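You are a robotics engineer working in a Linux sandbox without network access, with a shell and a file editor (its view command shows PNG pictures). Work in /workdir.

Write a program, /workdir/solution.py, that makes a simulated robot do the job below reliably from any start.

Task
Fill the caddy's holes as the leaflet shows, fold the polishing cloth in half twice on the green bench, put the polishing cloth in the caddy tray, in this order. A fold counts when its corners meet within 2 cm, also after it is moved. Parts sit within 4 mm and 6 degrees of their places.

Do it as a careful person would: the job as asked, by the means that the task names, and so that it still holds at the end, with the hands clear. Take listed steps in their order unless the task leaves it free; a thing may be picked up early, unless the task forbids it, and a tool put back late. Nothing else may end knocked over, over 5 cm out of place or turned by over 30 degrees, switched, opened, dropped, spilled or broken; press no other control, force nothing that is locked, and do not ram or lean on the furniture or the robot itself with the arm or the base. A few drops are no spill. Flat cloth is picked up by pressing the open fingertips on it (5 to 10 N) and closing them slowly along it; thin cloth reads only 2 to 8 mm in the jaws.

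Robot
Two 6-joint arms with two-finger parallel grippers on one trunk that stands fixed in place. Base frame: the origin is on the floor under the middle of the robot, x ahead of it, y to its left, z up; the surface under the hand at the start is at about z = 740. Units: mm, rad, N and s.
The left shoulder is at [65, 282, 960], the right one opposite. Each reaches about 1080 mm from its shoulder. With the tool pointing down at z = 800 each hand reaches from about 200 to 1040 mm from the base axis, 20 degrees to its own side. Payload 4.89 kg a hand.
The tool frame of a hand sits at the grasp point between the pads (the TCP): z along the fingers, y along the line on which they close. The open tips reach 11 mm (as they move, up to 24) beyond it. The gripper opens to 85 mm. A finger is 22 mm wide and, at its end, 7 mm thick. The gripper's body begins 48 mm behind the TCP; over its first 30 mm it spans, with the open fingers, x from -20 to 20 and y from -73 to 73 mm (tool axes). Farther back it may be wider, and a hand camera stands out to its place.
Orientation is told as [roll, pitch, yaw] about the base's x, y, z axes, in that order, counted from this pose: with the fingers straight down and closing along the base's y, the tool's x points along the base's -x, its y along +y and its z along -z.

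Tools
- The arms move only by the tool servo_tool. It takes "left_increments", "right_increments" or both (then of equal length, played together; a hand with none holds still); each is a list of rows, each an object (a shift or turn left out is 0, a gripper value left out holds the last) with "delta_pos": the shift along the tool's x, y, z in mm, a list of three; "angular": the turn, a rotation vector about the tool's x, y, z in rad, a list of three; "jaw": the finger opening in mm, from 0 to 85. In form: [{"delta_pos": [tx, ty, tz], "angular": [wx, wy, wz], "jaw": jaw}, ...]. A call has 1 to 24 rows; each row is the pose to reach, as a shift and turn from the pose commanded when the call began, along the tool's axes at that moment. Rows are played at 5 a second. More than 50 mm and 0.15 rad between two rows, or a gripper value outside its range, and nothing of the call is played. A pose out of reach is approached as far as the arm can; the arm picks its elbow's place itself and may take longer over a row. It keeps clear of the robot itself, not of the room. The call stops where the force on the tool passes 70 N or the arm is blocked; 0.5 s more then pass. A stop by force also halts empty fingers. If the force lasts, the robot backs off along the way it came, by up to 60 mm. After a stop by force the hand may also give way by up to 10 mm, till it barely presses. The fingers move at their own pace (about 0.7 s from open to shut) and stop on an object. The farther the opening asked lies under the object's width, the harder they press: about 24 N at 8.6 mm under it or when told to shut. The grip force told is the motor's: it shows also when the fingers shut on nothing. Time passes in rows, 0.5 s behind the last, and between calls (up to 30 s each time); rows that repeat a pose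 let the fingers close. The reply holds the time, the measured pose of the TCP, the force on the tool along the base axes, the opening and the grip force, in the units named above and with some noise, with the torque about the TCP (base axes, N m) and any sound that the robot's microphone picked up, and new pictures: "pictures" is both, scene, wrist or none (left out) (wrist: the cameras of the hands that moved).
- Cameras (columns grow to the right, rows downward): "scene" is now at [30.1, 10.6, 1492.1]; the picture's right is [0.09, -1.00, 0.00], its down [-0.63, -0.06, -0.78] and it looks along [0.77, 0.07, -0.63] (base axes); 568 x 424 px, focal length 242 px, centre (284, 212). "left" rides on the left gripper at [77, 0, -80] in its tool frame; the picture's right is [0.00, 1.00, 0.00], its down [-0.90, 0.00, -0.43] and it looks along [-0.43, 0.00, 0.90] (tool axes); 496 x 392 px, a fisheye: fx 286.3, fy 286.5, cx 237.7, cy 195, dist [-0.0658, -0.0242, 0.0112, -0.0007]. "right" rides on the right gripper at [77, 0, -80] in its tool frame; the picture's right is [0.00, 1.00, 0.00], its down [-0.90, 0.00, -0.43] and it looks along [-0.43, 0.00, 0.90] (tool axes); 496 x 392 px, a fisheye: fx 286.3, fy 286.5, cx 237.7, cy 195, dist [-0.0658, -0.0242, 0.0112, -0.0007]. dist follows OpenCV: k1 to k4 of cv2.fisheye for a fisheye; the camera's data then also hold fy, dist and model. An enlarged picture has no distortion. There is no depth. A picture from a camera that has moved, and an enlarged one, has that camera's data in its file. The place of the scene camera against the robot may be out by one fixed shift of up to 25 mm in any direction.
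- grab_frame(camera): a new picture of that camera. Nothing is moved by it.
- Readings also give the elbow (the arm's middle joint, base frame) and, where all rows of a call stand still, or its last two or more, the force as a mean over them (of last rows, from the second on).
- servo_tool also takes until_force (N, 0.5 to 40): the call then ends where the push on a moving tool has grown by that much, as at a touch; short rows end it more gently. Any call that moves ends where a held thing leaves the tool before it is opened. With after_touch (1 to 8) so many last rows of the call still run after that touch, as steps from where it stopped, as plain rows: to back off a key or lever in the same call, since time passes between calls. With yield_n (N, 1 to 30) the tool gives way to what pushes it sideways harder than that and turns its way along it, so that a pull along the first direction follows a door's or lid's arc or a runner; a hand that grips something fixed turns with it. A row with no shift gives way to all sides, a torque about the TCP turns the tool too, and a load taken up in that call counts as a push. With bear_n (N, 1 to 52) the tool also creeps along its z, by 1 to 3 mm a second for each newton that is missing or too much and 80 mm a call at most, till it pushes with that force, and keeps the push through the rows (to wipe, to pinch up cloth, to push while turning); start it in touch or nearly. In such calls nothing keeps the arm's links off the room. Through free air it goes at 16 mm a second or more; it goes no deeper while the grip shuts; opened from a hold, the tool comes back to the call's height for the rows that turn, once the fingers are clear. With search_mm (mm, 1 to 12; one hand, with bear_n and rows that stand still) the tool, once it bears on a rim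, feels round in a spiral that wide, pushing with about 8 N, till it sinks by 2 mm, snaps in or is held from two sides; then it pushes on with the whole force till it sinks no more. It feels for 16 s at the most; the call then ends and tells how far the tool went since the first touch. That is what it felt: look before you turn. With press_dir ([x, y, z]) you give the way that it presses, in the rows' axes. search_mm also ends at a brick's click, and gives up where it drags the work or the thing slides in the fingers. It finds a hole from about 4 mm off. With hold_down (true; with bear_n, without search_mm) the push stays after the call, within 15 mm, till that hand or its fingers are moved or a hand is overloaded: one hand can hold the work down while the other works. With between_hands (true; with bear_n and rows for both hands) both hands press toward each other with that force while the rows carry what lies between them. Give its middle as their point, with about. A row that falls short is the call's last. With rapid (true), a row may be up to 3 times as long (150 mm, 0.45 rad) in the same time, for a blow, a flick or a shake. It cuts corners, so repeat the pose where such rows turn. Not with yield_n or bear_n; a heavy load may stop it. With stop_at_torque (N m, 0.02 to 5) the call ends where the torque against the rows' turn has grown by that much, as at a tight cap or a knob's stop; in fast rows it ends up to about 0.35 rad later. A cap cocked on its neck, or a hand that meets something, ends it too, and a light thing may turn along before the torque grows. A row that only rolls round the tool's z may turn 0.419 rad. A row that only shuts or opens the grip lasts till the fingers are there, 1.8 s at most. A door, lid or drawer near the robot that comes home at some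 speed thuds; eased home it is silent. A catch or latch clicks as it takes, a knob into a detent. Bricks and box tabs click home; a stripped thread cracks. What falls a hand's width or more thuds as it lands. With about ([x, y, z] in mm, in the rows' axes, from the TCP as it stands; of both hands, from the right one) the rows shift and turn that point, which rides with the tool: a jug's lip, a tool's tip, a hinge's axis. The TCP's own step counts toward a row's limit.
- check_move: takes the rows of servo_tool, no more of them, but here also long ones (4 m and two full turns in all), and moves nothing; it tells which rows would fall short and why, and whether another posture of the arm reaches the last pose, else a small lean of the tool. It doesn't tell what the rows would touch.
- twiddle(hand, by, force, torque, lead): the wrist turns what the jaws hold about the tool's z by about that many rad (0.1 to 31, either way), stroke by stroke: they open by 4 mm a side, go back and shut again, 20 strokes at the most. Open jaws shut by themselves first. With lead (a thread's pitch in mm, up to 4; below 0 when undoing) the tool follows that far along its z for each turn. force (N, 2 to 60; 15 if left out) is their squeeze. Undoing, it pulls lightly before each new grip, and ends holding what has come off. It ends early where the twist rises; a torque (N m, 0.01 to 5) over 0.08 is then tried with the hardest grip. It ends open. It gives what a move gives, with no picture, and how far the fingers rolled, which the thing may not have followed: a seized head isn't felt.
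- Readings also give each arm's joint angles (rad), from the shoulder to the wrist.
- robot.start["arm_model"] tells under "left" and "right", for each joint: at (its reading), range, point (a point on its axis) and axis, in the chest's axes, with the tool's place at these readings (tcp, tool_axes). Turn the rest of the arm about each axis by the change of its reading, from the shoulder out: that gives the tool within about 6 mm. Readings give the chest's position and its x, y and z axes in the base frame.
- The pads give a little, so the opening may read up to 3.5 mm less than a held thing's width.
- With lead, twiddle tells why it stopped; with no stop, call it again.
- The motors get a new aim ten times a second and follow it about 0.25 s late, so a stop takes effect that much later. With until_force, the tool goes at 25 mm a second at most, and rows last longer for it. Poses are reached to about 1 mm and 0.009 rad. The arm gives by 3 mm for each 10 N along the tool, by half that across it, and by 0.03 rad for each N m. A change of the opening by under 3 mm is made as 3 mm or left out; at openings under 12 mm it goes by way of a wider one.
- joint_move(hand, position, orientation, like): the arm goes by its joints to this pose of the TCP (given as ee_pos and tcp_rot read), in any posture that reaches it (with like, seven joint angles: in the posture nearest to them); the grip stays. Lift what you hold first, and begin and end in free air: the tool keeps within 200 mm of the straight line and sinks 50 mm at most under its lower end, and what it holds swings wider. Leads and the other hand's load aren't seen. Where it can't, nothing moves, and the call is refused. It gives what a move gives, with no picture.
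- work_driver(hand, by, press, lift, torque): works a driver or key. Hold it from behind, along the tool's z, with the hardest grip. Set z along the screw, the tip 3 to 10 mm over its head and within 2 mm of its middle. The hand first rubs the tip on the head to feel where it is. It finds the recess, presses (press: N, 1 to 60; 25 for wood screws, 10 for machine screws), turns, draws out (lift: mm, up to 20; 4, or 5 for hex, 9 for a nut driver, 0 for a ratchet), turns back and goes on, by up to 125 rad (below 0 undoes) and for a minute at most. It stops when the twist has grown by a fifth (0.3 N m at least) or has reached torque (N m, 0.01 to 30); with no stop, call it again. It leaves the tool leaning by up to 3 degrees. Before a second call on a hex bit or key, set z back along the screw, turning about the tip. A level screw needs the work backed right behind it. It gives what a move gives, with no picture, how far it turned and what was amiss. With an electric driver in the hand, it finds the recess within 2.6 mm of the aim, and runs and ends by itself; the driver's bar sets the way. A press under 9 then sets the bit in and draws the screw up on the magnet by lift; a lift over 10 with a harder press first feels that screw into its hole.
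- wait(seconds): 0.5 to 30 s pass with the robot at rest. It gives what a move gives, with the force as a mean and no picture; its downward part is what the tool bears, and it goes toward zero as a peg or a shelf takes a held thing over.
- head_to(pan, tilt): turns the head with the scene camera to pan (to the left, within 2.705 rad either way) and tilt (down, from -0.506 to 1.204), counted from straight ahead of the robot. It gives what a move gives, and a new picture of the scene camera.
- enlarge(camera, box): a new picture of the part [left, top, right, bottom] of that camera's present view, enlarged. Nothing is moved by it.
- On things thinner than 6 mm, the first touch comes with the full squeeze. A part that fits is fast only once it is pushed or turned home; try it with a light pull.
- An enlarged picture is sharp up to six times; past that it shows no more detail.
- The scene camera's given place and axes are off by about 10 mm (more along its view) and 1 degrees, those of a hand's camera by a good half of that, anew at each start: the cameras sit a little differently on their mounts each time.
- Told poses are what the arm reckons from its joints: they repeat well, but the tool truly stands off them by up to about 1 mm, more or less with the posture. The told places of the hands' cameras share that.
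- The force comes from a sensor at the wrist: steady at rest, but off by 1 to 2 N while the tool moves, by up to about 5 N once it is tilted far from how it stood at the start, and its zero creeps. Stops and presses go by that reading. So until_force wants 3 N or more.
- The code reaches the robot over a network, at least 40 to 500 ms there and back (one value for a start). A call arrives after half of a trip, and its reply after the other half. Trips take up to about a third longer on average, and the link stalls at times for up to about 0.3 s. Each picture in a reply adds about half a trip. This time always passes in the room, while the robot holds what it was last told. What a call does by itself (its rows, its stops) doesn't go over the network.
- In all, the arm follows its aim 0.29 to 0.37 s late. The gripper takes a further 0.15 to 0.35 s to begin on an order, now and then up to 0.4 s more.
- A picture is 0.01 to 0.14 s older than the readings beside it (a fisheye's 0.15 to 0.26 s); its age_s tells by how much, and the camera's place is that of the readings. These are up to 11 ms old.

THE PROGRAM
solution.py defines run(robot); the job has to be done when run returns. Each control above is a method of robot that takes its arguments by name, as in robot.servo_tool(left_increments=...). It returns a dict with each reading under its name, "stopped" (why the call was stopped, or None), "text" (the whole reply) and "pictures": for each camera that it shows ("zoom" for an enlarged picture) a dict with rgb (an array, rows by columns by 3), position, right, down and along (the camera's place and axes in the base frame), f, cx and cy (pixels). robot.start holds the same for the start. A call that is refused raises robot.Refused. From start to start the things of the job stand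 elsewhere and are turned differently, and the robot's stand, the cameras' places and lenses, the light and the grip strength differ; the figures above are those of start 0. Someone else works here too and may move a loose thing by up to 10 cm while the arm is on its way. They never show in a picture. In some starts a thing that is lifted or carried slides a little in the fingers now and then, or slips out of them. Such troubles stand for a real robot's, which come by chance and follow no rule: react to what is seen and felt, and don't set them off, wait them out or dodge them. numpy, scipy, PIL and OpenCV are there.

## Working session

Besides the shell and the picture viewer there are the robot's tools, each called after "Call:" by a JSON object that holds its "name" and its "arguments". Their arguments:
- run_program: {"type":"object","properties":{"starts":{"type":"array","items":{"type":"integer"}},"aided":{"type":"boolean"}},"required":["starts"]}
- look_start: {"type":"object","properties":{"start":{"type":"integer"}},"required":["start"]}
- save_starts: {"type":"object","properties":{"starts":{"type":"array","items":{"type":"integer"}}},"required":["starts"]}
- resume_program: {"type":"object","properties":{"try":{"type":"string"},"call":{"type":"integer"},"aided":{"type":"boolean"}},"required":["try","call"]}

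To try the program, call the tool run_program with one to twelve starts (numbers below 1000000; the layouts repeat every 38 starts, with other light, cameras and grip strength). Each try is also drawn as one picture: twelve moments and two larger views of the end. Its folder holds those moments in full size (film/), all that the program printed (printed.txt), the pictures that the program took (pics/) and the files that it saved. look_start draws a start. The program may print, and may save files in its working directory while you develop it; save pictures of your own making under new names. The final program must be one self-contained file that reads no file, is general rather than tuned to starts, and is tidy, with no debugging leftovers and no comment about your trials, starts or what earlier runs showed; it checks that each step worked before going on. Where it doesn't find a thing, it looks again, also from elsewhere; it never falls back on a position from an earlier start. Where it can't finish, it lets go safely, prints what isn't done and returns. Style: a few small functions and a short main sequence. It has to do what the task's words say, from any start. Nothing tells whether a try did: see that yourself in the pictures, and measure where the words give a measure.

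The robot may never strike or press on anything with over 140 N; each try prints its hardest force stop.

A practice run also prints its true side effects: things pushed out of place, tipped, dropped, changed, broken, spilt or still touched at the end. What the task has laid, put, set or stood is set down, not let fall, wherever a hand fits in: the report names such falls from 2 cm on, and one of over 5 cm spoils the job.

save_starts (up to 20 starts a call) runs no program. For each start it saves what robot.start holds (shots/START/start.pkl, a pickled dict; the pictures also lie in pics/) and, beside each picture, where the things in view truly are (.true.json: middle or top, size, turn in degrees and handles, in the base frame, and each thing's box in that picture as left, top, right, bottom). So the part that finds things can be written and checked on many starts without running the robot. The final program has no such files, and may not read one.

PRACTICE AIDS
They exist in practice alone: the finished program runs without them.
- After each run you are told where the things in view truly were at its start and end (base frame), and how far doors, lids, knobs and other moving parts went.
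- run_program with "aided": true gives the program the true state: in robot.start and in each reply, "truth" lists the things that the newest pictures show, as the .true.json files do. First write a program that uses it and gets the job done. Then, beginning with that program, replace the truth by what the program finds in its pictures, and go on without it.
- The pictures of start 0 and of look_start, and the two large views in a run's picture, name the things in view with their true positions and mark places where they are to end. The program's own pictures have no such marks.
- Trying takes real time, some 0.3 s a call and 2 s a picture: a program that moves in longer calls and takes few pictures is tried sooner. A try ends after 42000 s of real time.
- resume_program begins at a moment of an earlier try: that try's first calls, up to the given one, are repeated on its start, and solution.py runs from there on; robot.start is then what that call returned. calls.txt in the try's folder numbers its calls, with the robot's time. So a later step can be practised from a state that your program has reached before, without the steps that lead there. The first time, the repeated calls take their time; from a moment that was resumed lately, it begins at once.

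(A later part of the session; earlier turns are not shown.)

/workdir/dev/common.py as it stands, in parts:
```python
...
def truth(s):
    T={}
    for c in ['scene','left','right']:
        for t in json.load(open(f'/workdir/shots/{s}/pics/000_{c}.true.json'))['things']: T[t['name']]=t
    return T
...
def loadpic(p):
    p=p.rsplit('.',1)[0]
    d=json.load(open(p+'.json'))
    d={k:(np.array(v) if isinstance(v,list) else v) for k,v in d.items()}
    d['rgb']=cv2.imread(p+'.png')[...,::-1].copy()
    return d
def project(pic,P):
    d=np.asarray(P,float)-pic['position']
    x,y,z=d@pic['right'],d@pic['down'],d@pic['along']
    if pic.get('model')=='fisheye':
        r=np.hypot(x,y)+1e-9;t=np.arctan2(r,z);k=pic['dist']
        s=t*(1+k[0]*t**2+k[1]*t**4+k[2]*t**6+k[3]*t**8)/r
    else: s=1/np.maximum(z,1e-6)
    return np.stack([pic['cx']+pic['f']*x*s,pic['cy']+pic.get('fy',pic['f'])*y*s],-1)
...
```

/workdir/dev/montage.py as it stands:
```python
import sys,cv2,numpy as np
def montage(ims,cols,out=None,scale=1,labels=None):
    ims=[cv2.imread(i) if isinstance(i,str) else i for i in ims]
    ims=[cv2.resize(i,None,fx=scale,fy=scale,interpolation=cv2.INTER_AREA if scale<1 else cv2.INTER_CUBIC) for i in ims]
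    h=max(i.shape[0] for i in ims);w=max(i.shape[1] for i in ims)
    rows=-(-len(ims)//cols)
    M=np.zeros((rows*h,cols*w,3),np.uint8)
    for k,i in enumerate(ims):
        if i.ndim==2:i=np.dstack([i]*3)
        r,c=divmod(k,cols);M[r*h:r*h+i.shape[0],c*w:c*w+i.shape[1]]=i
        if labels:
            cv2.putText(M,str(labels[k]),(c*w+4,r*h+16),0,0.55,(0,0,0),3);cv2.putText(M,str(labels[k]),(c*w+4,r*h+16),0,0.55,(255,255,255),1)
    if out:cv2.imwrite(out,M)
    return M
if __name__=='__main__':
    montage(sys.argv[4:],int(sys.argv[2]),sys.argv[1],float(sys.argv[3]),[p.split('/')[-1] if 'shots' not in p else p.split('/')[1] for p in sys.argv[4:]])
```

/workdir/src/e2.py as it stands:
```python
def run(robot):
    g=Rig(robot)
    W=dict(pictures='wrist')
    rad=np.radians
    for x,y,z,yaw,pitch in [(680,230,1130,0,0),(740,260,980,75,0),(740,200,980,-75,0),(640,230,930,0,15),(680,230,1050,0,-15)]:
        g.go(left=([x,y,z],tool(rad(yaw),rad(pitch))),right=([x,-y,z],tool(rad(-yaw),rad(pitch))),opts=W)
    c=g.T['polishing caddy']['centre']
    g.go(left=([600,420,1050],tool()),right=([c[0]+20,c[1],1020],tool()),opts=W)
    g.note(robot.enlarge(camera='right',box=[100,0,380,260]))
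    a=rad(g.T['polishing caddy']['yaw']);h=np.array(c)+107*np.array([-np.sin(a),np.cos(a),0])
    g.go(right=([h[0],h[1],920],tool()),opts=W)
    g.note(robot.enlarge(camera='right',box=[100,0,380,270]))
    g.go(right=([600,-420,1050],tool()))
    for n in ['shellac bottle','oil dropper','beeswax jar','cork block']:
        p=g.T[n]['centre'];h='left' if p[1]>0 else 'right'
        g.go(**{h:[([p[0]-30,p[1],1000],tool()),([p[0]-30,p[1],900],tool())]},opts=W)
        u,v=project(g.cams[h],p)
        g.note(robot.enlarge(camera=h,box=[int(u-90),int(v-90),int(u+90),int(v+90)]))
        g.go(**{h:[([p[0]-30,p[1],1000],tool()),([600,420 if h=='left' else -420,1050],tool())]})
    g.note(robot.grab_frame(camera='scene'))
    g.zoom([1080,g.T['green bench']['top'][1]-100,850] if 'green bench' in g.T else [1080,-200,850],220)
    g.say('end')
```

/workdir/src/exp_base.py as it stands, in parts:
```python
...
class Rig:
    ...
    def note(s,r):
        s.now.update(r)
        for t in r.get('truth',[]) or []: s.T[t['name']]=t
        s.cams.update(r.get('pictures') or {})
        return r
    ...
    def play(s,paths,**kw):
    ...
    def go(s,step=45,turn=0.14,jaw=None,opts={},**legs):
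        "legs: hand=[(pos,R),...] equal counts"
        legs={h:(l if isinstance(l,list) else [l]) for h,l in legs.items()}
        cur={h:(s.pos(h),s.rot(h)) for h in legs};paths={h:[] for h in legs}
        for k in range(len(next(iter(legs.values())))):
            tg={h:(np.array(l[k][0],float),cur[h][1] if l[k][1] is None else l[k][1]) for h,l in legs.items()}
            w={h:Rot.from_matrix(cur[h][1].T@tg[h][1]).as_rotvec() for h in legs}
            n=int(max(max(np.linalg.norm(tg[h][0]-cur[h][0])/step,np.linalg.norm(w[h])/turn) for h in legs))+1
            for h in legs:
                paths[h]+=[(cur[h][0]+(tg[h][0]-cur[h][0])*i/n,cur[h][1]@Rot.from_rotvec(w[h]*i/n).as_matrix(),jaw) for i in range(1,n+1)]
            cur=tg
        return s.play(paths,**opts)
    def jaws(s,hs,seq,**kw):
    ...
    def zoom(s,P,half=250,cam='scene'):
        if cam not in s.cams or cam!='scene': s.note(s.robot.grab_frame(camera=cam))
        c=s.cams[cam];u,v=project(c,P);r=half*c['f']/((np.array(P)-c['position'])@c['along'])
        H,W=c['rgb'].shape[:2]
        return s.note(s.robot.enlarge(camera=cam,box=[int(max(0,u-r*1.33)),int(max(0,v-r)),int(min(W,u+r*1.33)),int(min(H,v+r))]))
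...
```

Call:
{"name": "run_program", "arguments": {"starts": [1,7,15,27], "aided": true}}

```text
start 1: the program ran to its end; ended at 49 s after 24 calls; force stops 0; side effects: none; picture: runs/006_start1/film.png
truly, at the start (base frame, mm): polishing caddy middle [732.0, -385.0, 754.0], turned -54.0 degrees; shellac bottle middle [827.0, -121.0, 798.0], turned 151.0 degrees; oil dropper middle [768.0, 4.0, 791.0], turned 133.0 degrees; beeswax jar middle [903.0, 161.0, 767.0], turned -93.0 degrees; cork block middle [791.0, 176.0, 762.0], turned 156.0 degrees; polishing cloth middle [660.0, 210.0, 758.0], its own corners [[662.0, 303.0, 741.0], [723.0, 209.0, 743.0], [606.0, 122.0, 741.0], [660.0, 145.0, 785.0]], 19% lying open; green bench top [878.0, -20.0, 740.0], turned -90.0 degrees; caddy tray top [700.0, -408.0, 746.0], turned -54.0 degrees
truly, at the end (base frame, mm): polishing caddy middle [732.0, -385.0, 754.0], turned -54.0 degrees; shellac bottle middle [827.0, -121.0, 798.0], turned 151.0 degrees; oil dropper middle [768.0, 4.0, 791.0], turned 133.0 degrees; beeswax jar middle [903.0, 161.0, 767.0], turned -93.0 degrees; cork block middle [791.0, 176.0, 762.0], turned 156.0 degrees; polishing cloth middle [660.0, 210.0, 758.0], its own corners [[662.0, 303.0, 741.0], [723.0, 209.0, 743.0], [606.0, 122.0, 741.0], [660.0, 145.0, 785.0]], 19% lying open; green bench top [878.0, -20.0, 740.0], turned -90.0 degrees; caddy tray top [700.0, -408.0, 746.0], turned -54.0 degrees
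end t=48.7 real=37 l:[ 599.4  420.8 1049.3] F[-0.2 -0.1 -0.1] w85.1 g0.1 r:[ 599.5 -420.3 1048.9] F[ 0.  -0.5  0.1] w85.1 g0.0

start 7: the program ran to its end; ended at 51 s after 24 calls; force stops 0; side effects: none; picture: runs/006_start7/film.png
truly, at the start (base frame, mm): polishing caddy middle [759.0, -244.0, 754.0], turned -88.0 degrees; shellac bottle middle [819.0, 472.0, 798.0], turned 89.0 degrees; oil dropper middle [811.0, -82.0, 791.0], turned -52.0 degrees; beeswax jar middle [752.0, 273.0, 767.0], turned 167.0 degrees; cork block middle [826.0, 194.0, 762.0], turned -76.0 degrees; polishing cloth middle [643.0, 232.0, 759.0], its own corners [[590.0, 311.0, 741.0], [674.0, 248.0, 743.0], [598.0, 126.0, 741.0], [687.0, 162.0, 767.0]], 17% lying open; green bench top [878.0, 30.0, 740.0], turned -90.0 degrees; caddy tray top [720.0, -246.0, 746.0], turned -88.0 degrees
truly, at the end (base frame, mm): polishing caddy middle [759.0, -244.0, 754.0], turned -88.0 degrees; shellac bottle middle [819.0, 472.0, 798.0], turned 89.0 degrees; oil dropper middle [811.0, -82.0, 791.0], turned -52.0 degrees; beeswax jar middle [752.0, 273.0, 767.0], turned 167.0 degrees; cork block middle [826.0, 194.0, 762.0], turned -76.0 degrees; polishing cloth middle [643.0, 232.0, 759.0], its own corners [[590.0, 311.0, 741.0], [674.0, 248.0, 743.0], [598.0, 126.0, 741.0], [687.0, 162.0, 767.0]], 17% lying open; green bench top [878.0, 30.0, 740.0], turned -90.0 degrees; caddy tray top [720.0, -246.0, 746.0], turned -88.0 degrees
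end t=50.2 real=39 l:[ 601.1  420.7 1050.4] F[ 0.2 -0.5 -0.3] w85.2 g0.1 r:[ 600.3 -420.2 1048.6] F[ 0.2  0.3 -0.4] w85.2 g0.2

start 15: the program ran to its end; ended at 50 s after 24 calls; force stops 0; side effects: none; picture: runs/006_start15/film.png
truly, at the start (base frame, mm): polishing caddy middle [807.0, -352.0, 754.0], turned 70.0 degrees; shellac bottle middle [911.0, 206.0, 798.0], turned -69.0 degrees; oil dropper middle [751.0, -8.0, 791.0], turned -144.0 degrees; beeswax jar middle [822.0, 262.0, 767.0], turned 44.0 degrees; cork block middle [835.0, 400.0, 762.0], turned -22.0 degrees; polishing cloth middle [645.0, 188.0, 758.0], its own corners [[625.0, 279.0, 741.0], [702.0, 223.0, 742.0], [613.0, 92.0, 741.0], [574.0, 132.0, 709.0]], 23% lying open; green bench top [928.0, -70.0, 740.0], turned -90.0 degrees; caddy tray top [843.0, -365.0, 746.0], turned 70.0 degrees
truly, at the end (base frame, mm): polishing caddy middle [807.0, -352.0, 754.0], turned 70.0 degrees; shellac bottle middle [911.0, 206.0, 798.0], turned -69.0 degrees; oil dropper middle [751.0, -8.0, 791.0], turned -144.0 degrees; beeswax jar middle [822.0, 262.0, 767.0], turned 44.0 degrees; cork block middle [835.0, 400.0, 762.0], turned -22.0 degrees; polishing cloth middle [645.0, 188.0, 758.0], its own corners [[625.0, 279.0, 741.0], [702.0, 223.0, 742.0], [613.0, 92.0, 741.0], [574.0, 132.0, 709.0]], 23% lying open; green bench top [928.0, -70.0, 740.0], turned -90.0 degrees; caddy tray top [843.0, -365.0, 746.0], turned 70.0 degrees
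end t=49.4 real=38 l:[ 599.9  421.2 1049.8] F[-0.6  0.6  0.3] w85.3 g0.0 r:[ 600.1 -420.2 1049.4] F[0.1 0.4 0.4] w85.3 g0.0

start 27: the program ran to its end; ended at 50 s after 24 calls; force stops 0; side effects: none; picture: runs/006_start27/film.png
truly, at the start (base frame, mm): polishing caddy middle [785.0, -327.0, 754.0], turned 10.0 degrees; shellac bottle middle [728.0, 64.0, 798.0], turned 169.0 degrees; oil dropper middle [668.0, -40.0, 791.0], turned -109.0 degrees; beeswax jar middle [869.0, 187.0, 767.0], turned -126.0 degrees; cork block middle [750.0, 271.0, 762.0], turned 16.0 degrees; polishing cloth middle [639.0, 134.0, 759.0], its own corners [[593.0, 234.0, 741.0], [691.0, 150.0, 742.0], [609.0, 23.0, 741.0], [601.0, 55.0, 741.0]], 19% lying open; green bench top [878.0, -20.0, 740.0], turned -90.0 degrees; caddy tray top [792.0, -365.0, 746.0], turned 10.0 degrees
truly, at the end (base frame, mm): polishing caddy middle [785.0, -327.0, 754.0], turned 10.0 degrees; shellac bottle middle [728.0, 64.0, 798.0], turned 169.0 degrees; oil dropper middle [668.0, -40.0, 791.0], turned -109.0 degrees; beeswax jar middle [869.0, 187.0, 767.0], turned -126.0 degrees; cork block middle [750.0, 271.0, 762.0], turned 16.0 degrees; polishing cloth middle [639.0, 134.0, 759.0], its own corners [[593.0, 234.0, 741.0], [691.0, 150.0, 742.0], [609.0, 23.0, 741.0], [601.0, 55.0, 741.0]], 19% lying open; green bench top [878.0, -20.0, 740.0], turned -90.0 degrees; caddy tray top [792.0, -365.0, 746.0], turned 10.0 degrees
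end t=49.4 real=37 l:[ 599.1  420.3 1051.3] F[0.2 0.2 0.1] w85.2 g0.1 r:[ 601.6 -419.8 1050.6] F[0.1 0.  0.2] w85.2 g0.1
```

```bash
cd /workdir; ls runs; R=$(ls -d runs/* | tail -1); python3 dev/montage.py view/a.png 6 0.6 $(ls $R/pics/*.png | tail -n +4)
```

```text
002_start1
004_start0
005_start0
006_start1
006_start15
006_start27
006_start7
```

View /workdir/view/a.png

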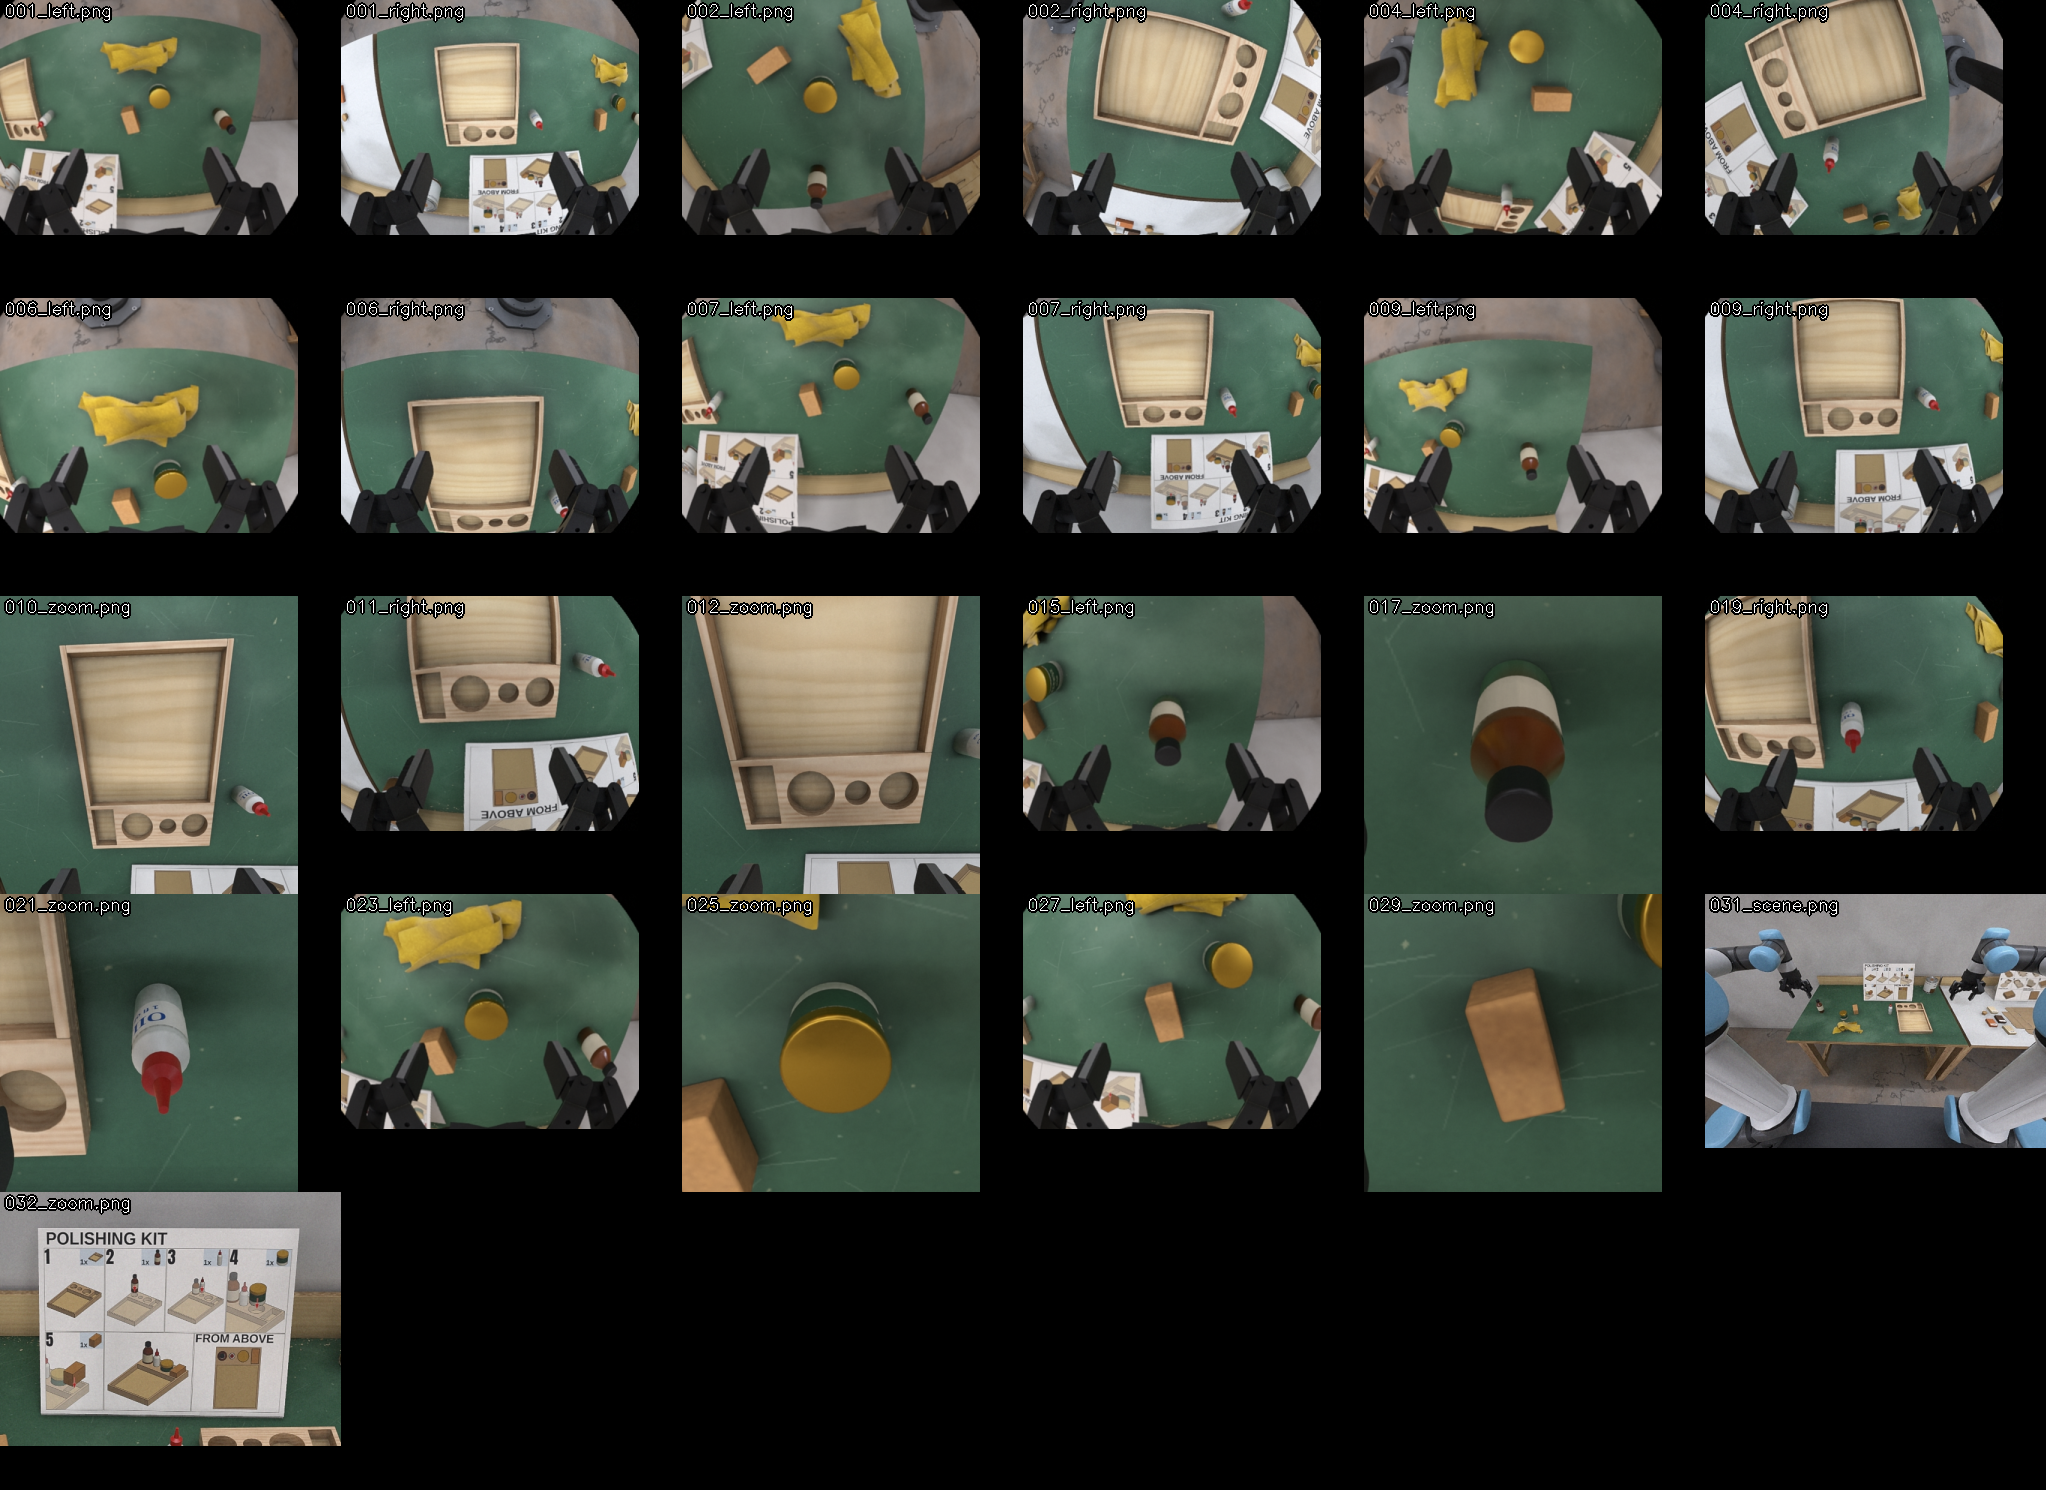

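```bash
cd /workdir; cat > dev/cal.py <<'E'
from common import *
from scipy.optimize import least_squares
from scipy.spatial.transform import Rotation as Rot
import itertools,time
Z=740
def axes(p): return np.array([p['right'],p['down'],p['along']])
def corrected(p,fix):
    A=axes(p);B=Rot.from_rotvec(fix[3:]).as_matrix()@A
    return dict(p,position=p['position']+fix[:3]@A,right=B[0],down=B[1],along=B[2])
def feats(p):
    c=p['position']+p['along']*(Z-p['position'][2])/p['along'][2]*0.6
    g=np.arange(-330,330,0.8)
    X,Y=np.meshgrid(c[0]+g,c[1]+g,indexing='ij');P=np.dstack([X,Y,np.full_like(X,Z)])
    uv=project(p,P).astype(np.float32)
    gray=cv2.cvtColor(p['rgb'],cv2.COLOR_RGB2GRAY)
    ok=np.zeros(gray.shape,np.uint8);ok[8:235,40:-50]=1;ok[235:360,175:325]=1
    im=cv2.remap(gray,uv[...,0],uv[...,1],cv2.INTER_CUBIC);ok=cv2.remap(ok,uv[...,0],uv[...,1],cv2.INTER_NEAREST)
    s=cv2.SIFT_create(nfeatures=1500,contrastThreshold=0.008,enable_precise_upscale=True)
    k=s.detect(im,ok);k=list({q.pt:q for q in k if q.size<14}.values())
    for q in k:q.angle=0
    k,d=s.compute(im,k)
    pt=np.array([q.pt for q in k])
    W=np.c_[c[0]+g[0]+pt[:,1]*.8,c[1]+g[0]+pt[:,0]*.8,np.full(len(pt),Z)]
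    r=(W-p['position'])@axes(p).T
    return W,r/np.linalg.norm(r,axis=1)[:,None],d
def calibrate(pics,verbose=True):
    F=[feats(p) for h,p in pics];M=[]
    for i,j in itertools.combinations(range(len(pics)),2):
        a,b=F[i],F[j]
        D=(a[2]**2).sum(1)[:,None]+(b[2]**2).sum(1)-2*a[2]@b[2].T
        D[np.linalg.norm(a[0][:,None]-b[0],axis=2)>40]=1e9
        o=np.argsort(D,1)[:,:2];n=np.arange(len(D))
        ok=(D[n,o[:,0]]<0.55*D[n,o[:,1]])&(D.argmin(0)[o[:,0]]==n)&(D[n,o[:,0]]<250**2)
        M+=[(i,j,a[1][m],b[1][o[m,0]]) for m in n[ok]]
    I,J,A,B=[np.array(x) for x in zip(*M)]
    hs=['left','right']
    def gaps(v):
        cams=[corrected(p,v[6*hs.index(h):][:6]) for h,p in pics]
        O=np.array([c['position'] for c in cams]);R=np.array([axes(c) for c in cams])
        a=np.einsum('ni,nij->nj',A,R[I]);b=np.einsum('ni,nij->nj',B,R[J])
        z=Z+v[12]
        pa=O[I]+a*((z-O[I,2])/a[:,2])[:,None];pb=O[J]+b*((z-O[J,2])/b[:,2])[:,None]
        n=np.cross(a,O[J]-O[I]);n[:,2]=0;n/=np.linalg.norm(n,axis=1)[:,None]
        d=pa-pb
        return (d*n).sum(1),d[:,0]*n[:,1]-d[:,1]*n[:,0]
    sc=np.array(([5]*3+[.01]*3)*2+[3])
    v=np.zeros(13)
    for s in (4,1.5,0.6):
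        v=least_squares(lambda v:np.r_[np.concatenate(gaps(v)),v/sc*0.3],v,loss='cauchy',f_scale=s,x_scale=sc).x
    e,f=gaps(v)
    if verbose:print(len(M),'inl',(abs(e)<1).sum(),'plane',((abs(e)<1)&(abs(f)<1)).sum(),'med',np.median(abs(e)).round(2),v[:3],np.degrees(v[3:6]),v[6:9],np.degrees(v[9:12]),v[12].round(2))
    return {'left':v[:6],'right':v[6:12]}
if __name__=='__main__':
    for s in (1,7,15,27):
        fs=sorted(glob.glob(f'/workdir/runs/006_start{s}/pics/*t.png'))[2:]
        pics=[(f.split('_')[-1][:-4],loadpic(f)) for f in fs]
        t=time.time()
        calibrate(pics[:10]);print(time.time()-t);calibrate(pics[:6]);calibrate(pics[2:8]);calibrate(pics)
E
cd dev; python3 cal.py
```

```text
1896 inl 722 plane 119 med 1.42 [ -6.15   1.12 -17.14] [ 0.65 -0.41  0.62] [  0.86   7.37 -16.88] [-0.35 -0.04 -0.09] 15.92
4.456766843795776
574 inl 230 plane 64 med 1.39 [  -3.02   93.65 -216.08] [ 0.74 -0.17  1.1 ] [   1.07   95.21 -215.86] [-0.14  0.42 -1.08] 230.98
483 inl 215 plane 101 med 1.22 [-1.98 -2.92 -1.44] [-0.06  0.42  0.05] [ -0.3  -10.76  14.19] [-0.2  -0.21  0.29] -9.3
4394 inl 1467 plane 275 med 1.64 [ -3.19   7.11 -22.16] [0.24 0.13 0.34] [ -3.25   7.22 -18.53] [-0.14 -0.6  -0.3 ] 44.54
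1459 inl 543 plane 111 med 1.49 [-1.99  4.11 -8.17] [ 0.16  0.04 -0.52] [-9.89 -0.78 -4.32] [ 0.3  -0.79 -0.3 ] 9.99
3.568694591522217
510 inl 231 plane 90 med 1.12 [-0.99  1.64 -1.9 ] [ 0.01  0.19 -0.47] [ -9.2  -10.69   4.2 ] [ 0.57 -0.56 -0.35] -1.22
385 inl 228 plane 105 med 0.65 [ 0.08  2.8  -3.03] [ 0.05  0.44 -0.64] [-7.   -5.14 -3.23] [ 0.15 -0.21 -0.31] 3.81
3522 inl 1498 plane 382 med 1.27 [-0.68  5.77 -8.56] [-0.06  0.31 -0.64] [-7.22  1.52 -5.39] [ 0.   -0.41 -0.15] 9.88
1509 inl 821 plane 206 med 0.87 [-2.31 -3.06 -8.5 ] [ 0.28 -0.11 -0.21] [  0.29   1.74 -10.72] [-0.13 -0.01 -0.25] 8.8
3.748704671859741
411 inl 201 plane 73 med 1.07 [-2.8  -3.71 -6.06] [ 0.07 -0.03 -0.79] [ 0.73 -6.29 -2.75] [-0.08  0.26 -0.91] 2.0
383 inl 228 plane 133 med 0.74 [ -1.71 -12.24   4.64] [ 0.51  0.01 -0.27] [  0.13 -13.33  18.76] [-0.41 -0.04 -0.24] -14.43
3191 inl 1631 plane 528 med 0.98 [ -1.58  -3.48 -10.01] [ 0.43  0.01 -0.21] [ -0.02   2.34 -10.48] [-0.23  0.01 -0.42] 9.07
1414 inl 748 plane 371 med 0.91 [-2.56 -8.74 -2.31] [ 0.57 -0.3   0.07] [  6.98  -0.37 -12.58] [-0.31 -0.19 -0.32] 32.82
4.103662490844727
420 inl 204 plane 124 med 1.09 [ -0.97 -12.69   1.04] [ 0.46  0.11 -0.41] [ 7.73 -5.15 -1.23] [-0.29 -0.22  0.41] 24.48
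387 inl 232 plane 152 med 0.72 [ -1.94  30.89 -56.01] [-0.57  0.08 -0.77] [  6.41  25.42 -69.62] [ 1.5  -0.18  0.1 ] 137.87
3082 inl 1487 plane 727 med 1.05 [-3.17 -6.62 -2.2 ] [ 0.46 -0.43  0.08] [  6.35   0.18 -12.44] [-0.34 -0.25 -0.51] 33.75
```

```bash
cd /workdir; python3 - <<'E'
s=open('src/exp_base.py').read()
s=s.replace("        return s.play(paths,**opts)","""        if 'pictures' in opts:
            s.play(paths);return s.note(s.robot.servo_tool(**{h+'_increments':[{}]*2 for h in legs},**opts))
        return s.play(paths,**opts)""")
open('src/exp_base.py','w').write(s)
s=open('src/e2.py').read()
s=s.replace("[(680,230,1130,0,0),(740,260,980,75,0),(740,200,980,-75,0),(640,230,930,0,15),(680,230,1050,0,-15)]","[(720,230,1130,0,0),(740,260,960,80,0),(740,200,960,-80,0),(780,230,940,0,20),(620,230,920,0,-20)]")
open('src/e2.py','w').write(s)
E
cat src/exp_base.py src/e2.py > solution.py
```

```text
(no output)
```

Call:
{"name": "run_program", "arguments": {"starts": [1,7,15,27,31,36], "aided": true}}

```text
start 1: the program ran to its end; ended at 64 s after 35 calls; force stops 0; side effects: none; picture: runs/007_start1/film.png
truly, at the start (base frame, mm): polishing caddy middle [732.0, -385.0, 754.0], turned -54.0 degrees; shellac bottle middle [827.0, -121.0, 798.0], turned 151.0 degrees; oil dropper middle [768.0, 4.0, 791.0], turned 133.0 degrees; beeswax jar middle [903.0, 161.0, 767.0], turned -93.0 degrees; cork block middle [791.0, 176.0, 762.0], turned 156.0 degrees; polishing cloth middle [660.0, 210.0, 758.0], its own corners [[662.0, 303.0, 741.0], [723.0, 209.0, 743.0], [606.0, 122.0, 741.0], [660.0, 145.0, 785.0]], 19% lying open; green bench top [878.0, -20.0, 740.0], turned -90.0 degrees; caddy tray top [700.0, -408.0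, 746.0], turned -54.0 degrees
truly, at the end (base frame, mm): polishing caddy middle [732.0, -385.0, 754.0], turned -54.0 degrees; shellac bottle middle [827.0, -121.0, 798.0], turned 151.0 degrees; oil dropper middle [768.0, 4.0, 791.0], turned 133.0 degrees; beeswax jar middle [903.0, 161.0, 767.0], turned -93.0 degrees; cork block middle [791.0, 176.0, 762.0], turned 156.0 degrees; polishing cloth middle [660.0, 210.0, 758.0], its own corners [[662.0, 303.0, 741.0], [723.0, 209.0, 743.0], [606.0, 122.0, 741.0], [660.0, 145.0, 785.0]], 19% lying open; green bench top [878.0, -20.0, 740.0], turned -90.0 degrees; caddy tray top [700.0, -408.0, 746.0], turned -54.0 degrees
end t=63.1 real=47 l:[ 599.   419.3 1050.9] F[-0.1 -0.5  0.1] w85.1 g0.0 r:[ 598.4 -418.6 1049.8] F[ 0.5 -0.2 -0.1] w85.1 g0.0

start 7: the program ran to its end; ended at 70 s after 35 calls; force stops 0; side effects: none; picture: runs/007_start7/film.png
truly, at the start (base frame, mm): polishing caddy middle [759.0, -244.0, 754.0], turned -88.0 degrees; shellac bottle middle [819.0, 472.0, 798.0], turned 89.0 degrees; oil dropper middle [811.0, -82.0, 791.0], turned -52.0 degrees; beeswax jar middle [752.0, 273.0, 767.0], turned 167.0 degrees; cork block middle [826.0, 194.0, 762.0], turned -76.0 degrees; polishing cloth middle [643.0, 232.0, 759.0], its own corners [[590.0, 311.0, 741.0], [674.0, 248.0, 743.0], [598.0, 126.0, 741.0], [687.0, 162.0, 767.0]], 17% lying open; green bench top [878.0, 30.0, 740.0], turned -90.0 degrees; caddy tray top [720.0, -246.0, 746.0], turned -88.0 degrees
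truly, at the end (base frame, mm): polishing caddy middle [759.0, -244.0, 754.0], turned -88.0 degrees; shellac bottle middle [819.0, 472.0, 798.0], turned 89.0 degrees; oil dropper middle [811.0, -82.0, 791.0], turned -52.0 degrees; beeswax jar middle [752.0, 273.0, 767.0], turned 167.0 degrees; cork block middle [826.0, 194.0, 762.0], turned -76.0 degrees; polishing cloth middle [643.0, 232.0, 759.0], its own corners [[590.0, 311.0, 741.0], [674.0, 248.0, 743.0], [598.0, 126.0, 741.0], [687.0, 162.0, 767.0]], 17% lying open; green bench top [878.0, 30.0, 740.0], turned -90.0 degrees; caddy tray top [720.0, -246.0, 746.0], turned -88.0 degrees
end t=69.1 real=51 l:[ 600.1  419.8 1049.5] F[-0.2 -0.5 -0.2] w85.2 g0.0 r:[ 599.2 -419.6 1050. ] F[ 0.4  0.6 -0.3] w85.2 g0.0

start 15: the program ran to its end; ended at 69 s after 35 calls; force stops 0; side effects: none; picture: runs/007_start15/film.png
truly, at the start (base frame, mm): polishing caddy middle [807.0, -352.0, 754.0], turned 70.0 degrees; shellac bottle middle [911.0, 206.0, 798.0], turned -69.0 degrees; oil dropper middle [751.0, -8.0, 791.0], turned -144.0 degrees; beeswax jar middle [822.0, 262.0, 767.0], turned 44.0 degrees; cork block middle [835.0, 400.0, 762.0], turned -22.0 degrees; polishing cloth middle [645.0, 188.0, 758.0], its own corners [[625.0, 279.0, 741.0], [702.0, 223.0, 742.0], [613.0, 92.0, 741.0], [574.0, 132.0, 709.0]], 23% lying open; green bench top [928.0, -70.0, 740.0], turned -90.0 degrees; caddy tray top [843.0, -365.0, 746.0], turned 70.0 degrees
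truly, at the end (base frame, mm): polishing caddy middle [807.0, -352.0, 754.0], turned 70.0 degrees; shellac bottle middle [911.0, 206.0, 798.0], turned -69.0 degrees; oil dropper middle [751.0, -8.0, 791.0], turned -144.0 degrees; beeswax jar middle [822.0, 262.0, 767.0], turned 44.0 degrees; cork block middle [835.0, 400.0, 762.0], turned -22.0 degrees; polishing cloth middle [645.0, 188.0, 758.0], its own corners [[625.0, 279.0, 741.0], [702.0, 223.0, 742.0], [613.0, 92.0, 741.0], [574.0, 132.0, 709.0]], 23% lying open; green bench top [928.0, -70.0, 740.0], turned -90.0 degrees; caddy tray top [843.0, -365.0, 746.0], turned 70.0 degrees
end t=67.8 real=49 l:[ 599.9  420.2 1050. ] F[-0.1  0.  -0.6] w85.3 g0.0 r:[ 600.4 -418.6 1051.3] F[-0.3  0.2  0.5] w85.3 g0.1

start 27: the program ran to its end; ended at 67 s after 35 calls; force stops 0; side effects: none; picture: runs/007_start27/film.png
truly, at the start (base frame, mm): polishing caddy middle [785.0, -327.0, 754.0], turned 10.0 degrees; shellac bottle middle [728.0, 64.0, 798.0], turned 169.0 degrees; oil dropper middle [668.0, -40.0, 791.0], turned -109.0 degrees; beeswax jar middle [869.0, 187.0, 767.0], turned -126.0 degrees; cork block middle [750.0, 271.0, 762.0], turned 16.0 degrees; polishing cloth middle [639.0, 134.0, 759.0], its own corners [[593.0, 234.0, 741.0], [691.0, 150.0, 742.0], [609.0, 23.0, 741.0], [601.0, 55.0, 741.0]], 19% lying open; green bench top [878.0, -20.0, 740.0], turned -90.0 degrees; caddy tray top [792.0, -365.0, 746.0], turned 10.0 degrees
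truly, at the end (base frame, mm): polishing caddy middle [785.0, -327.0, 754.0], turned 10.0 degrees; shellac bottle middle [728.0, 64.0, 798.0], turned 169.0 degrees; oil dropper middle [668.0, -40.0, 791.0], turned -109.0 degrees; beeswax jar middle [869.0, 187.0, 767.0], turned -126.0 degrees; cork block middle [750.0, 271.0, 762.0], turned 16.0 degrees; polishing cloth middle [639.0, 134.0, 759.0], its own corners [[593.0, 234.0, 741.0], [691.0, 150.0, 742.0], [609.0, 23.0, 741.0], [601.0, 55.0, 741.0]], 19% lying open; green bench top [878.0, -20.0, 740.0], turned -90.0 degrees; caddy tray top [792.0, -365.0, 746.0], turned 10.0 degrees
end t=65.8 real=48 l:[ 599.6  421.1 1050.4] F[-0.3 -0.1 -0.2] w85.2 g0.0 r:[ 599.3 -420.2 1049. ] F[-0.2  0.1  0.1] w85.2 g0.0

start 31: the program ran to its end; ended at 61 s after 35 calls; force stops 0; side effects: none; picture: runs/007_start31/film.png
truly, at the start (base frame, mm): polishing caddy middle [864.0, -282.0, 754.0], turned -170.0 degrees; shellac bottle middle [765.0, 25.0, 798.0], turned -101.0 degrees; oil dropper middle [922.0, 148.0, 791.0], turned 137.0 degrees; beeswax jar middle [856.0, 296.0, 767.0], turned 123.0 degrees; cork block middle [960.0, -31.0, 762.0], turned 13.0 degrees; polishing cloth middle [731.0, 244.0, 757.0], its own corners [[710.0, 345.0, 741.0], [780.0, 268.0, 742.0], [702.0, 135.0, 741.0], [694.0, 159.0, 766.0]], 21% lying open; green bench top [978.0, -20.0, 740.0], turned -90.0 degrees; caddy tray top [857.0, -243.0, 746.0], turned -170.0 degrees
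truly, at the end (base frame, mm): polishing caddy middle [864.0, -282.0, 754.0], turned -170.0 degrees; shellac bottle middle [765.0, 25.0, 798.0], turned -101.0 degrees; oil dropper middle [922.0, 148.0, 791.0], turned 137.0 degrees; beeswax jar middle [856.0, 296.0, 767.0], turned 123.0 degrees; cork block middle [960.0, -31.0, 762.0], turned 13.0 degrees; polishing cloth middle [731.0, 244.0, 757.0], its own corners [[710.0, 345.0, 741.0], [780.0, 268.0, 742.0], [702.0, 135.0, 741.0], [694.0, 159.0, 766.0]], 21% lying open; green bench top [978.0, -20.0, 740.0], turned -90.0 degrees; caddy tray top [857.0, -243.0, 746.0], turned -170.0 degrees; leaflet middle [1193.0, -39.0, 873.0], turned -91.0 degrees
end t=60.6 real=46 l:[ 600.3  419.4 1049.9] F[-1.  -0.3 -0.3] w85.1 g0.0 r:[ 874.8  -95.5 1007.3] F[-0.5 -0.1 -0.1] w85.1 g0.0

start 36: the program ran to its end; ended at 67 s after 35 calls; force stops 0; side effects: none; picture: runs/007_start36/film.png
truly, at the start (base frame, mm): polishing caddy middle [792.0, -283.0, 754.0], turned 89.0 degrees; shellac bottle middle [619.0, -59.0, 798.0], turned 22.0 degrees; oil dropper middle [754.0, 95.0, 791.0], turned -36.0 degrees; beeswax jar middle [803.0, 374.0, 767.0], turned 31.0 degrees; cork block middle [889.0, -45.0, 762.0], turned 134.0 degrees; polishing cloth middle [623.0, 217.0, 753.0], its own corners [[575.0, 307.0, 741.0], [663.0, 256.0, 741.0], [623.0, 99.0, 741.0], [652.0, 129.0, 771.0]], 23% lying open; green bench top [878.0, -20.0, 740.0], turned -90.0 degrees; caddy tray top [831.0, -283.0, 746.0], turned 89.0 degrees
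truly, at the end (base frame, mm): polishing caddy middle [792.0, -283.0, 754.0], turned 89.0 degrees; shellac bottle middle [619.0, -59.0, 798.0], turned 22.0 degrees; oil dropper middle [754.0, 95.0, 791.0], turned -36.0 degrees; beeswax jar middle [803.0, 374.0, 767.0], turned 31.0 degrees; cork block middle [889.0, -45.0, 762.0], turned 134.0 degrees; polishing cloth middle [623.0, 217.0, 753.0], its own corners [[575.0, 307.0, 741.0], [663.0, 256.0, 741.0], [623.0, 99.0, 741.0], [652.0, 129.0, 771.0]], 23% lying open; green bench top [878.0, -20.0, 740.0], turned -90.0 degrees; caddy tray top [831.0, -283.0, 746.0], turned 89.0 degrees; leaflet middle [1061.0, 106.0, 873.0], turned -93.0 degrees
end t=65.6 real=48 l:[ 600.   419.7 1049.6] F[-0.5 -0.4  0.2] w85.3 g0.0 r:[855.8 -47.6 998.4] F[-0.1 -0.1  0.3] w85.3 g0.0
```

```bash
cd /workdir/dev; sed -i 's/006_start/007_start/; s/(1,7,15,27)/(1,7,15,27,31,36)/' cal.py; python3 cal.py
```

```text
1605 inl 1063 plane 494 med 0.56 [-3.32 -0.4  -3.94] [0.02 0.09 0.54] [-1.24 -0.6  -3.16] [-0.01 -0.18 -0.14] 1.03
3.4546263217926025
544 inl 269 plane 118 med 1.03 [-3.1  -1.56 -1.49] [-0.02  0.16  0.44] [ 0.38 -9.31 -3.39] [ 0.57  0.28 -0.54] -3.14
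642 inl 453 plane 117 med 0.49 [ -3.07   0.89 -15.46] [-0.01  0.12  0.7 ] [ -1.04   0.53 -17.99] [ 0.01 -0.1  -0.25] 11.13
4073 inl 2779 plane 1241 med 0.51 [-3.22 -0.26 -3.72] [-0.01  0.12  0.51] [-1.51 -0.51 -2.83] [-0.02 -0.24 -0.13] 1.01
1596 inl 1115 plane 357 med 0.5 [-0.27  1.48 -0.34] [ 0.04  0.41 -0.7 ] [-7.08 -1.9   2.17] [-0.04 -0.34 -0.18] 0.93
3.1855101585388184
505 inl 261 plane 97 med 0.94 [-0.09  3.28 -3.04] [-0.14  0.36 -0.42] [ -7.05 -10.47   1.32] [ 0.77 -0.21 -0.29] 0.46
787 inl 605 plane 267 med 0.36 [-0.34  0.96  4.13] [ 0.04  0.37 -0.61] [ -6.86  -0.14 -12.01] [-0.17 -0.27  0.09] 7.67
3865 inl 2569 plane 973 med 0.55 [-0.57  1.45  0.23] [ 0.02  0.36 -0.68] [-7.15 -1.17  3.02] [-0.14 -0.38 -0.14] 0.72
1404 inl 966 plane 366 med 0.48 [-1.66 -7.26 -2.24] [ 0.55  0.03 -0.32] [-0.48 -1.68 -4.4 ] [-0.12 -0.12 -0.41] 0.53
3.012108325958252
395 inl 202 plane 84 med 0.95 [-1.62 -7.63 -3.76] [ 0.64 -0.03 -0.08] [-0.23 -9.09  1.76] [-0.01  0.16 -1.26] -0.31
750 inl 569 plane 178 med 0.37 [-1.63 -6.57 -3.6 ] [ 0.49  0.01 -0.21] [-0.46 -1.8  -3.76] [-0.13 -0.11 -0.42] 1.03
3157 inl 2159 plane 993 med 0.53 [-1.59 -7.31 -2.73] [ 0.57  0.05 -0.34] [-0.63 -1.95 -3.51] [-0.1  -0.17 -0.29] 0.71
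1247 inl 780 plane 387 med 0.6 [-1.5  -8.34  2.65] [ 0.31 -0.17  0.29] [ 7.92 -4.48 -7.15] [ 0.06  0.06 -0.71] 28.03
3.8164544105529785
418 inl 228 plane 139 med 0.81 [-0.   -9.38  0.42] [ 0.55  0.84 -2.36] [  8.14 -14.32  11.98] [ 0.09 -0.1  -0.06] 4.25
566 inl 560 plane 273 med 0.0 [  0.02 -14.93 135.35] [ 9.48 -3.12 -0.38] [  0.68 -13.69 135.43] [-6.47  5.56  0.03] 166.2
3023 inl 1925 plane 1003 med 0.59 [-1.09 -8.27  2.82] [ 0.3  -0.11  0.36] [ 7.88 -4.66 -7.09] [ 0.09  0.04 -0.62] 28.05
1248 inl 851 plane 330 med 0.48 [ 1.   -0.79  8.7 ] [-0.41 -0.62 -0.28] [-6.96  1.25 -5.54] [ 0.46  0.11 -0.28] 0.54
3.410837411880493
298 inl 182 plane 92 med 0.69 [ 1.17 -1.74 10.67] [-0.38 -0.58 -0.3 ] [-7.04 -0.66 -3.71] [ 0.63  0.08 -0.27] -1.04
776 inl 552 plane 97 med 0.44 [ 0.52  0.37 -3.03] [-0.4  -0.8   0.01] [-6.86  1.75 -6.38] [ 0.43  0.13 -0.28] 5.84
2484 inl 1470 plane 632 med 0.71 [ 1.28 -0.76  9.36] [-0.43 -0.56 -0.28] [-7.24  1.38 -5.03] [ 0.45  0.03 -0.16] 0.4
1597 inl 1027 plane 341 med 0.6 [-3.21 -3.34  8.71] [-0.43 -0.38  0.64] [ 2.68 -0.72  9.41] [ 0.26 -0.34 -0.17] 0.62
3.4156558513641357
454 inl 300 plane 131 med 0.57 [-3.27  2.8  -4.05] [-0.34 -0.41  0.67] [ 2.54 -4.02 17.8 ] [ 0.21 -0.42  0.04] 18.75
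766 inl 566 plane 230 med 0.42 [-3.36 -3.92 12.04] [-0.37 -0.36  0.42] [ 3.08  1.21 -7.12] [ 0.26 -0.32 -0.18] 7.83
3307 inl 1987 plane 684 med 0.66 [-2.9  -3.37  9.29] [-0.44 -0.34  0.68] [ 2.69 -0.82  9.75] [ 0.27 -0.34 -0.21] 0.58
```

```bash
cd /workdir/dev; cat > meas.py <<'E'
from cal import *
FIX={}
for s in (1,7,15,27,31,36):
    fs=sorted(glob.glob(f'/workdir/runs/007_start{s}/pics/*t.png'))[2:]
    pics=[(f.split('_')[-1][:-4],loadpic(f)) for f in fs]
    FIX[s]=calibrate(pics[:10])
pickle.dump(FIX,open('fix007.pkl','wb'))
E
python3 meas.py >/dev/null; cat > meas2.py <<'E'
from cal import *
FIX=pickle.load(open('fix007.pkl','rb'))
def zooms(s):
    T=truth(s);fs=sorted(glob.glob(f'/workdir/runs/007_start{s}/pics/*zoom.png'))
    out={}
    for n,f in zip(['polishing caddy','holes','shellac bottle','oil dropper','beeswax jar','cork block'],fs):
        h='right' if n in('polishing caddy','holes') or T[n]['centre'][1]<=0 else 'left'
        out[n]=corrected(loadpic(f),FIX[s][h])
    return T,out
if __name__=='__main__':
    ims=[]
    for s in (7,36):
        T,Zs=zooms(s);c=T['polishing caddy'];a=np.radians(c['yaw'])
        k=5
        U,V=np.meshgrid(np.arange(-120,120,1/k),np.arange(160,50,-1/k))
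        P=np.dstack([c['centre'][0]+U*np.cos(a)-V*np.sin(a),c['centre'][1]+U*np.sin(a)+V*np.cos(a),np.full_like(U,768)])
        uv=project(Zs['holes'],P).astype(np.float32)
        im=cv2.remap(Zs['holes']['rgb'],uv[...,0],uv[...,1],cv2.INTER_CUBIC)[...,::-1].copy()
        for u in range(-120,120,10):
            for v in range(160,50,-10): cv2.circle(im,((u+120)*k,(160-v)*k),1,(255,0,0),-1)
        ims.append(im)
    A=montage(ims,1)
    ims=[]
    for s in (15,31):
        T,Zs=zooms(s)
        for n in ['shellac bottle','oil dropper','beeswax jar']: ims.append(Zs[n]['rgb'][:,120:380,::-1])
    B=montage(ims,3,scale=1.1)
    M=np.zeros((1100,1200+B.shape[1],3),np.uint8);M[:A.shape[0],:1200]=A;M[:B.shape[0],1200:]=B
    cv2.imwrite('../view/a.png',M)
E
python3 meas2.py
```

```text
(no output)
```

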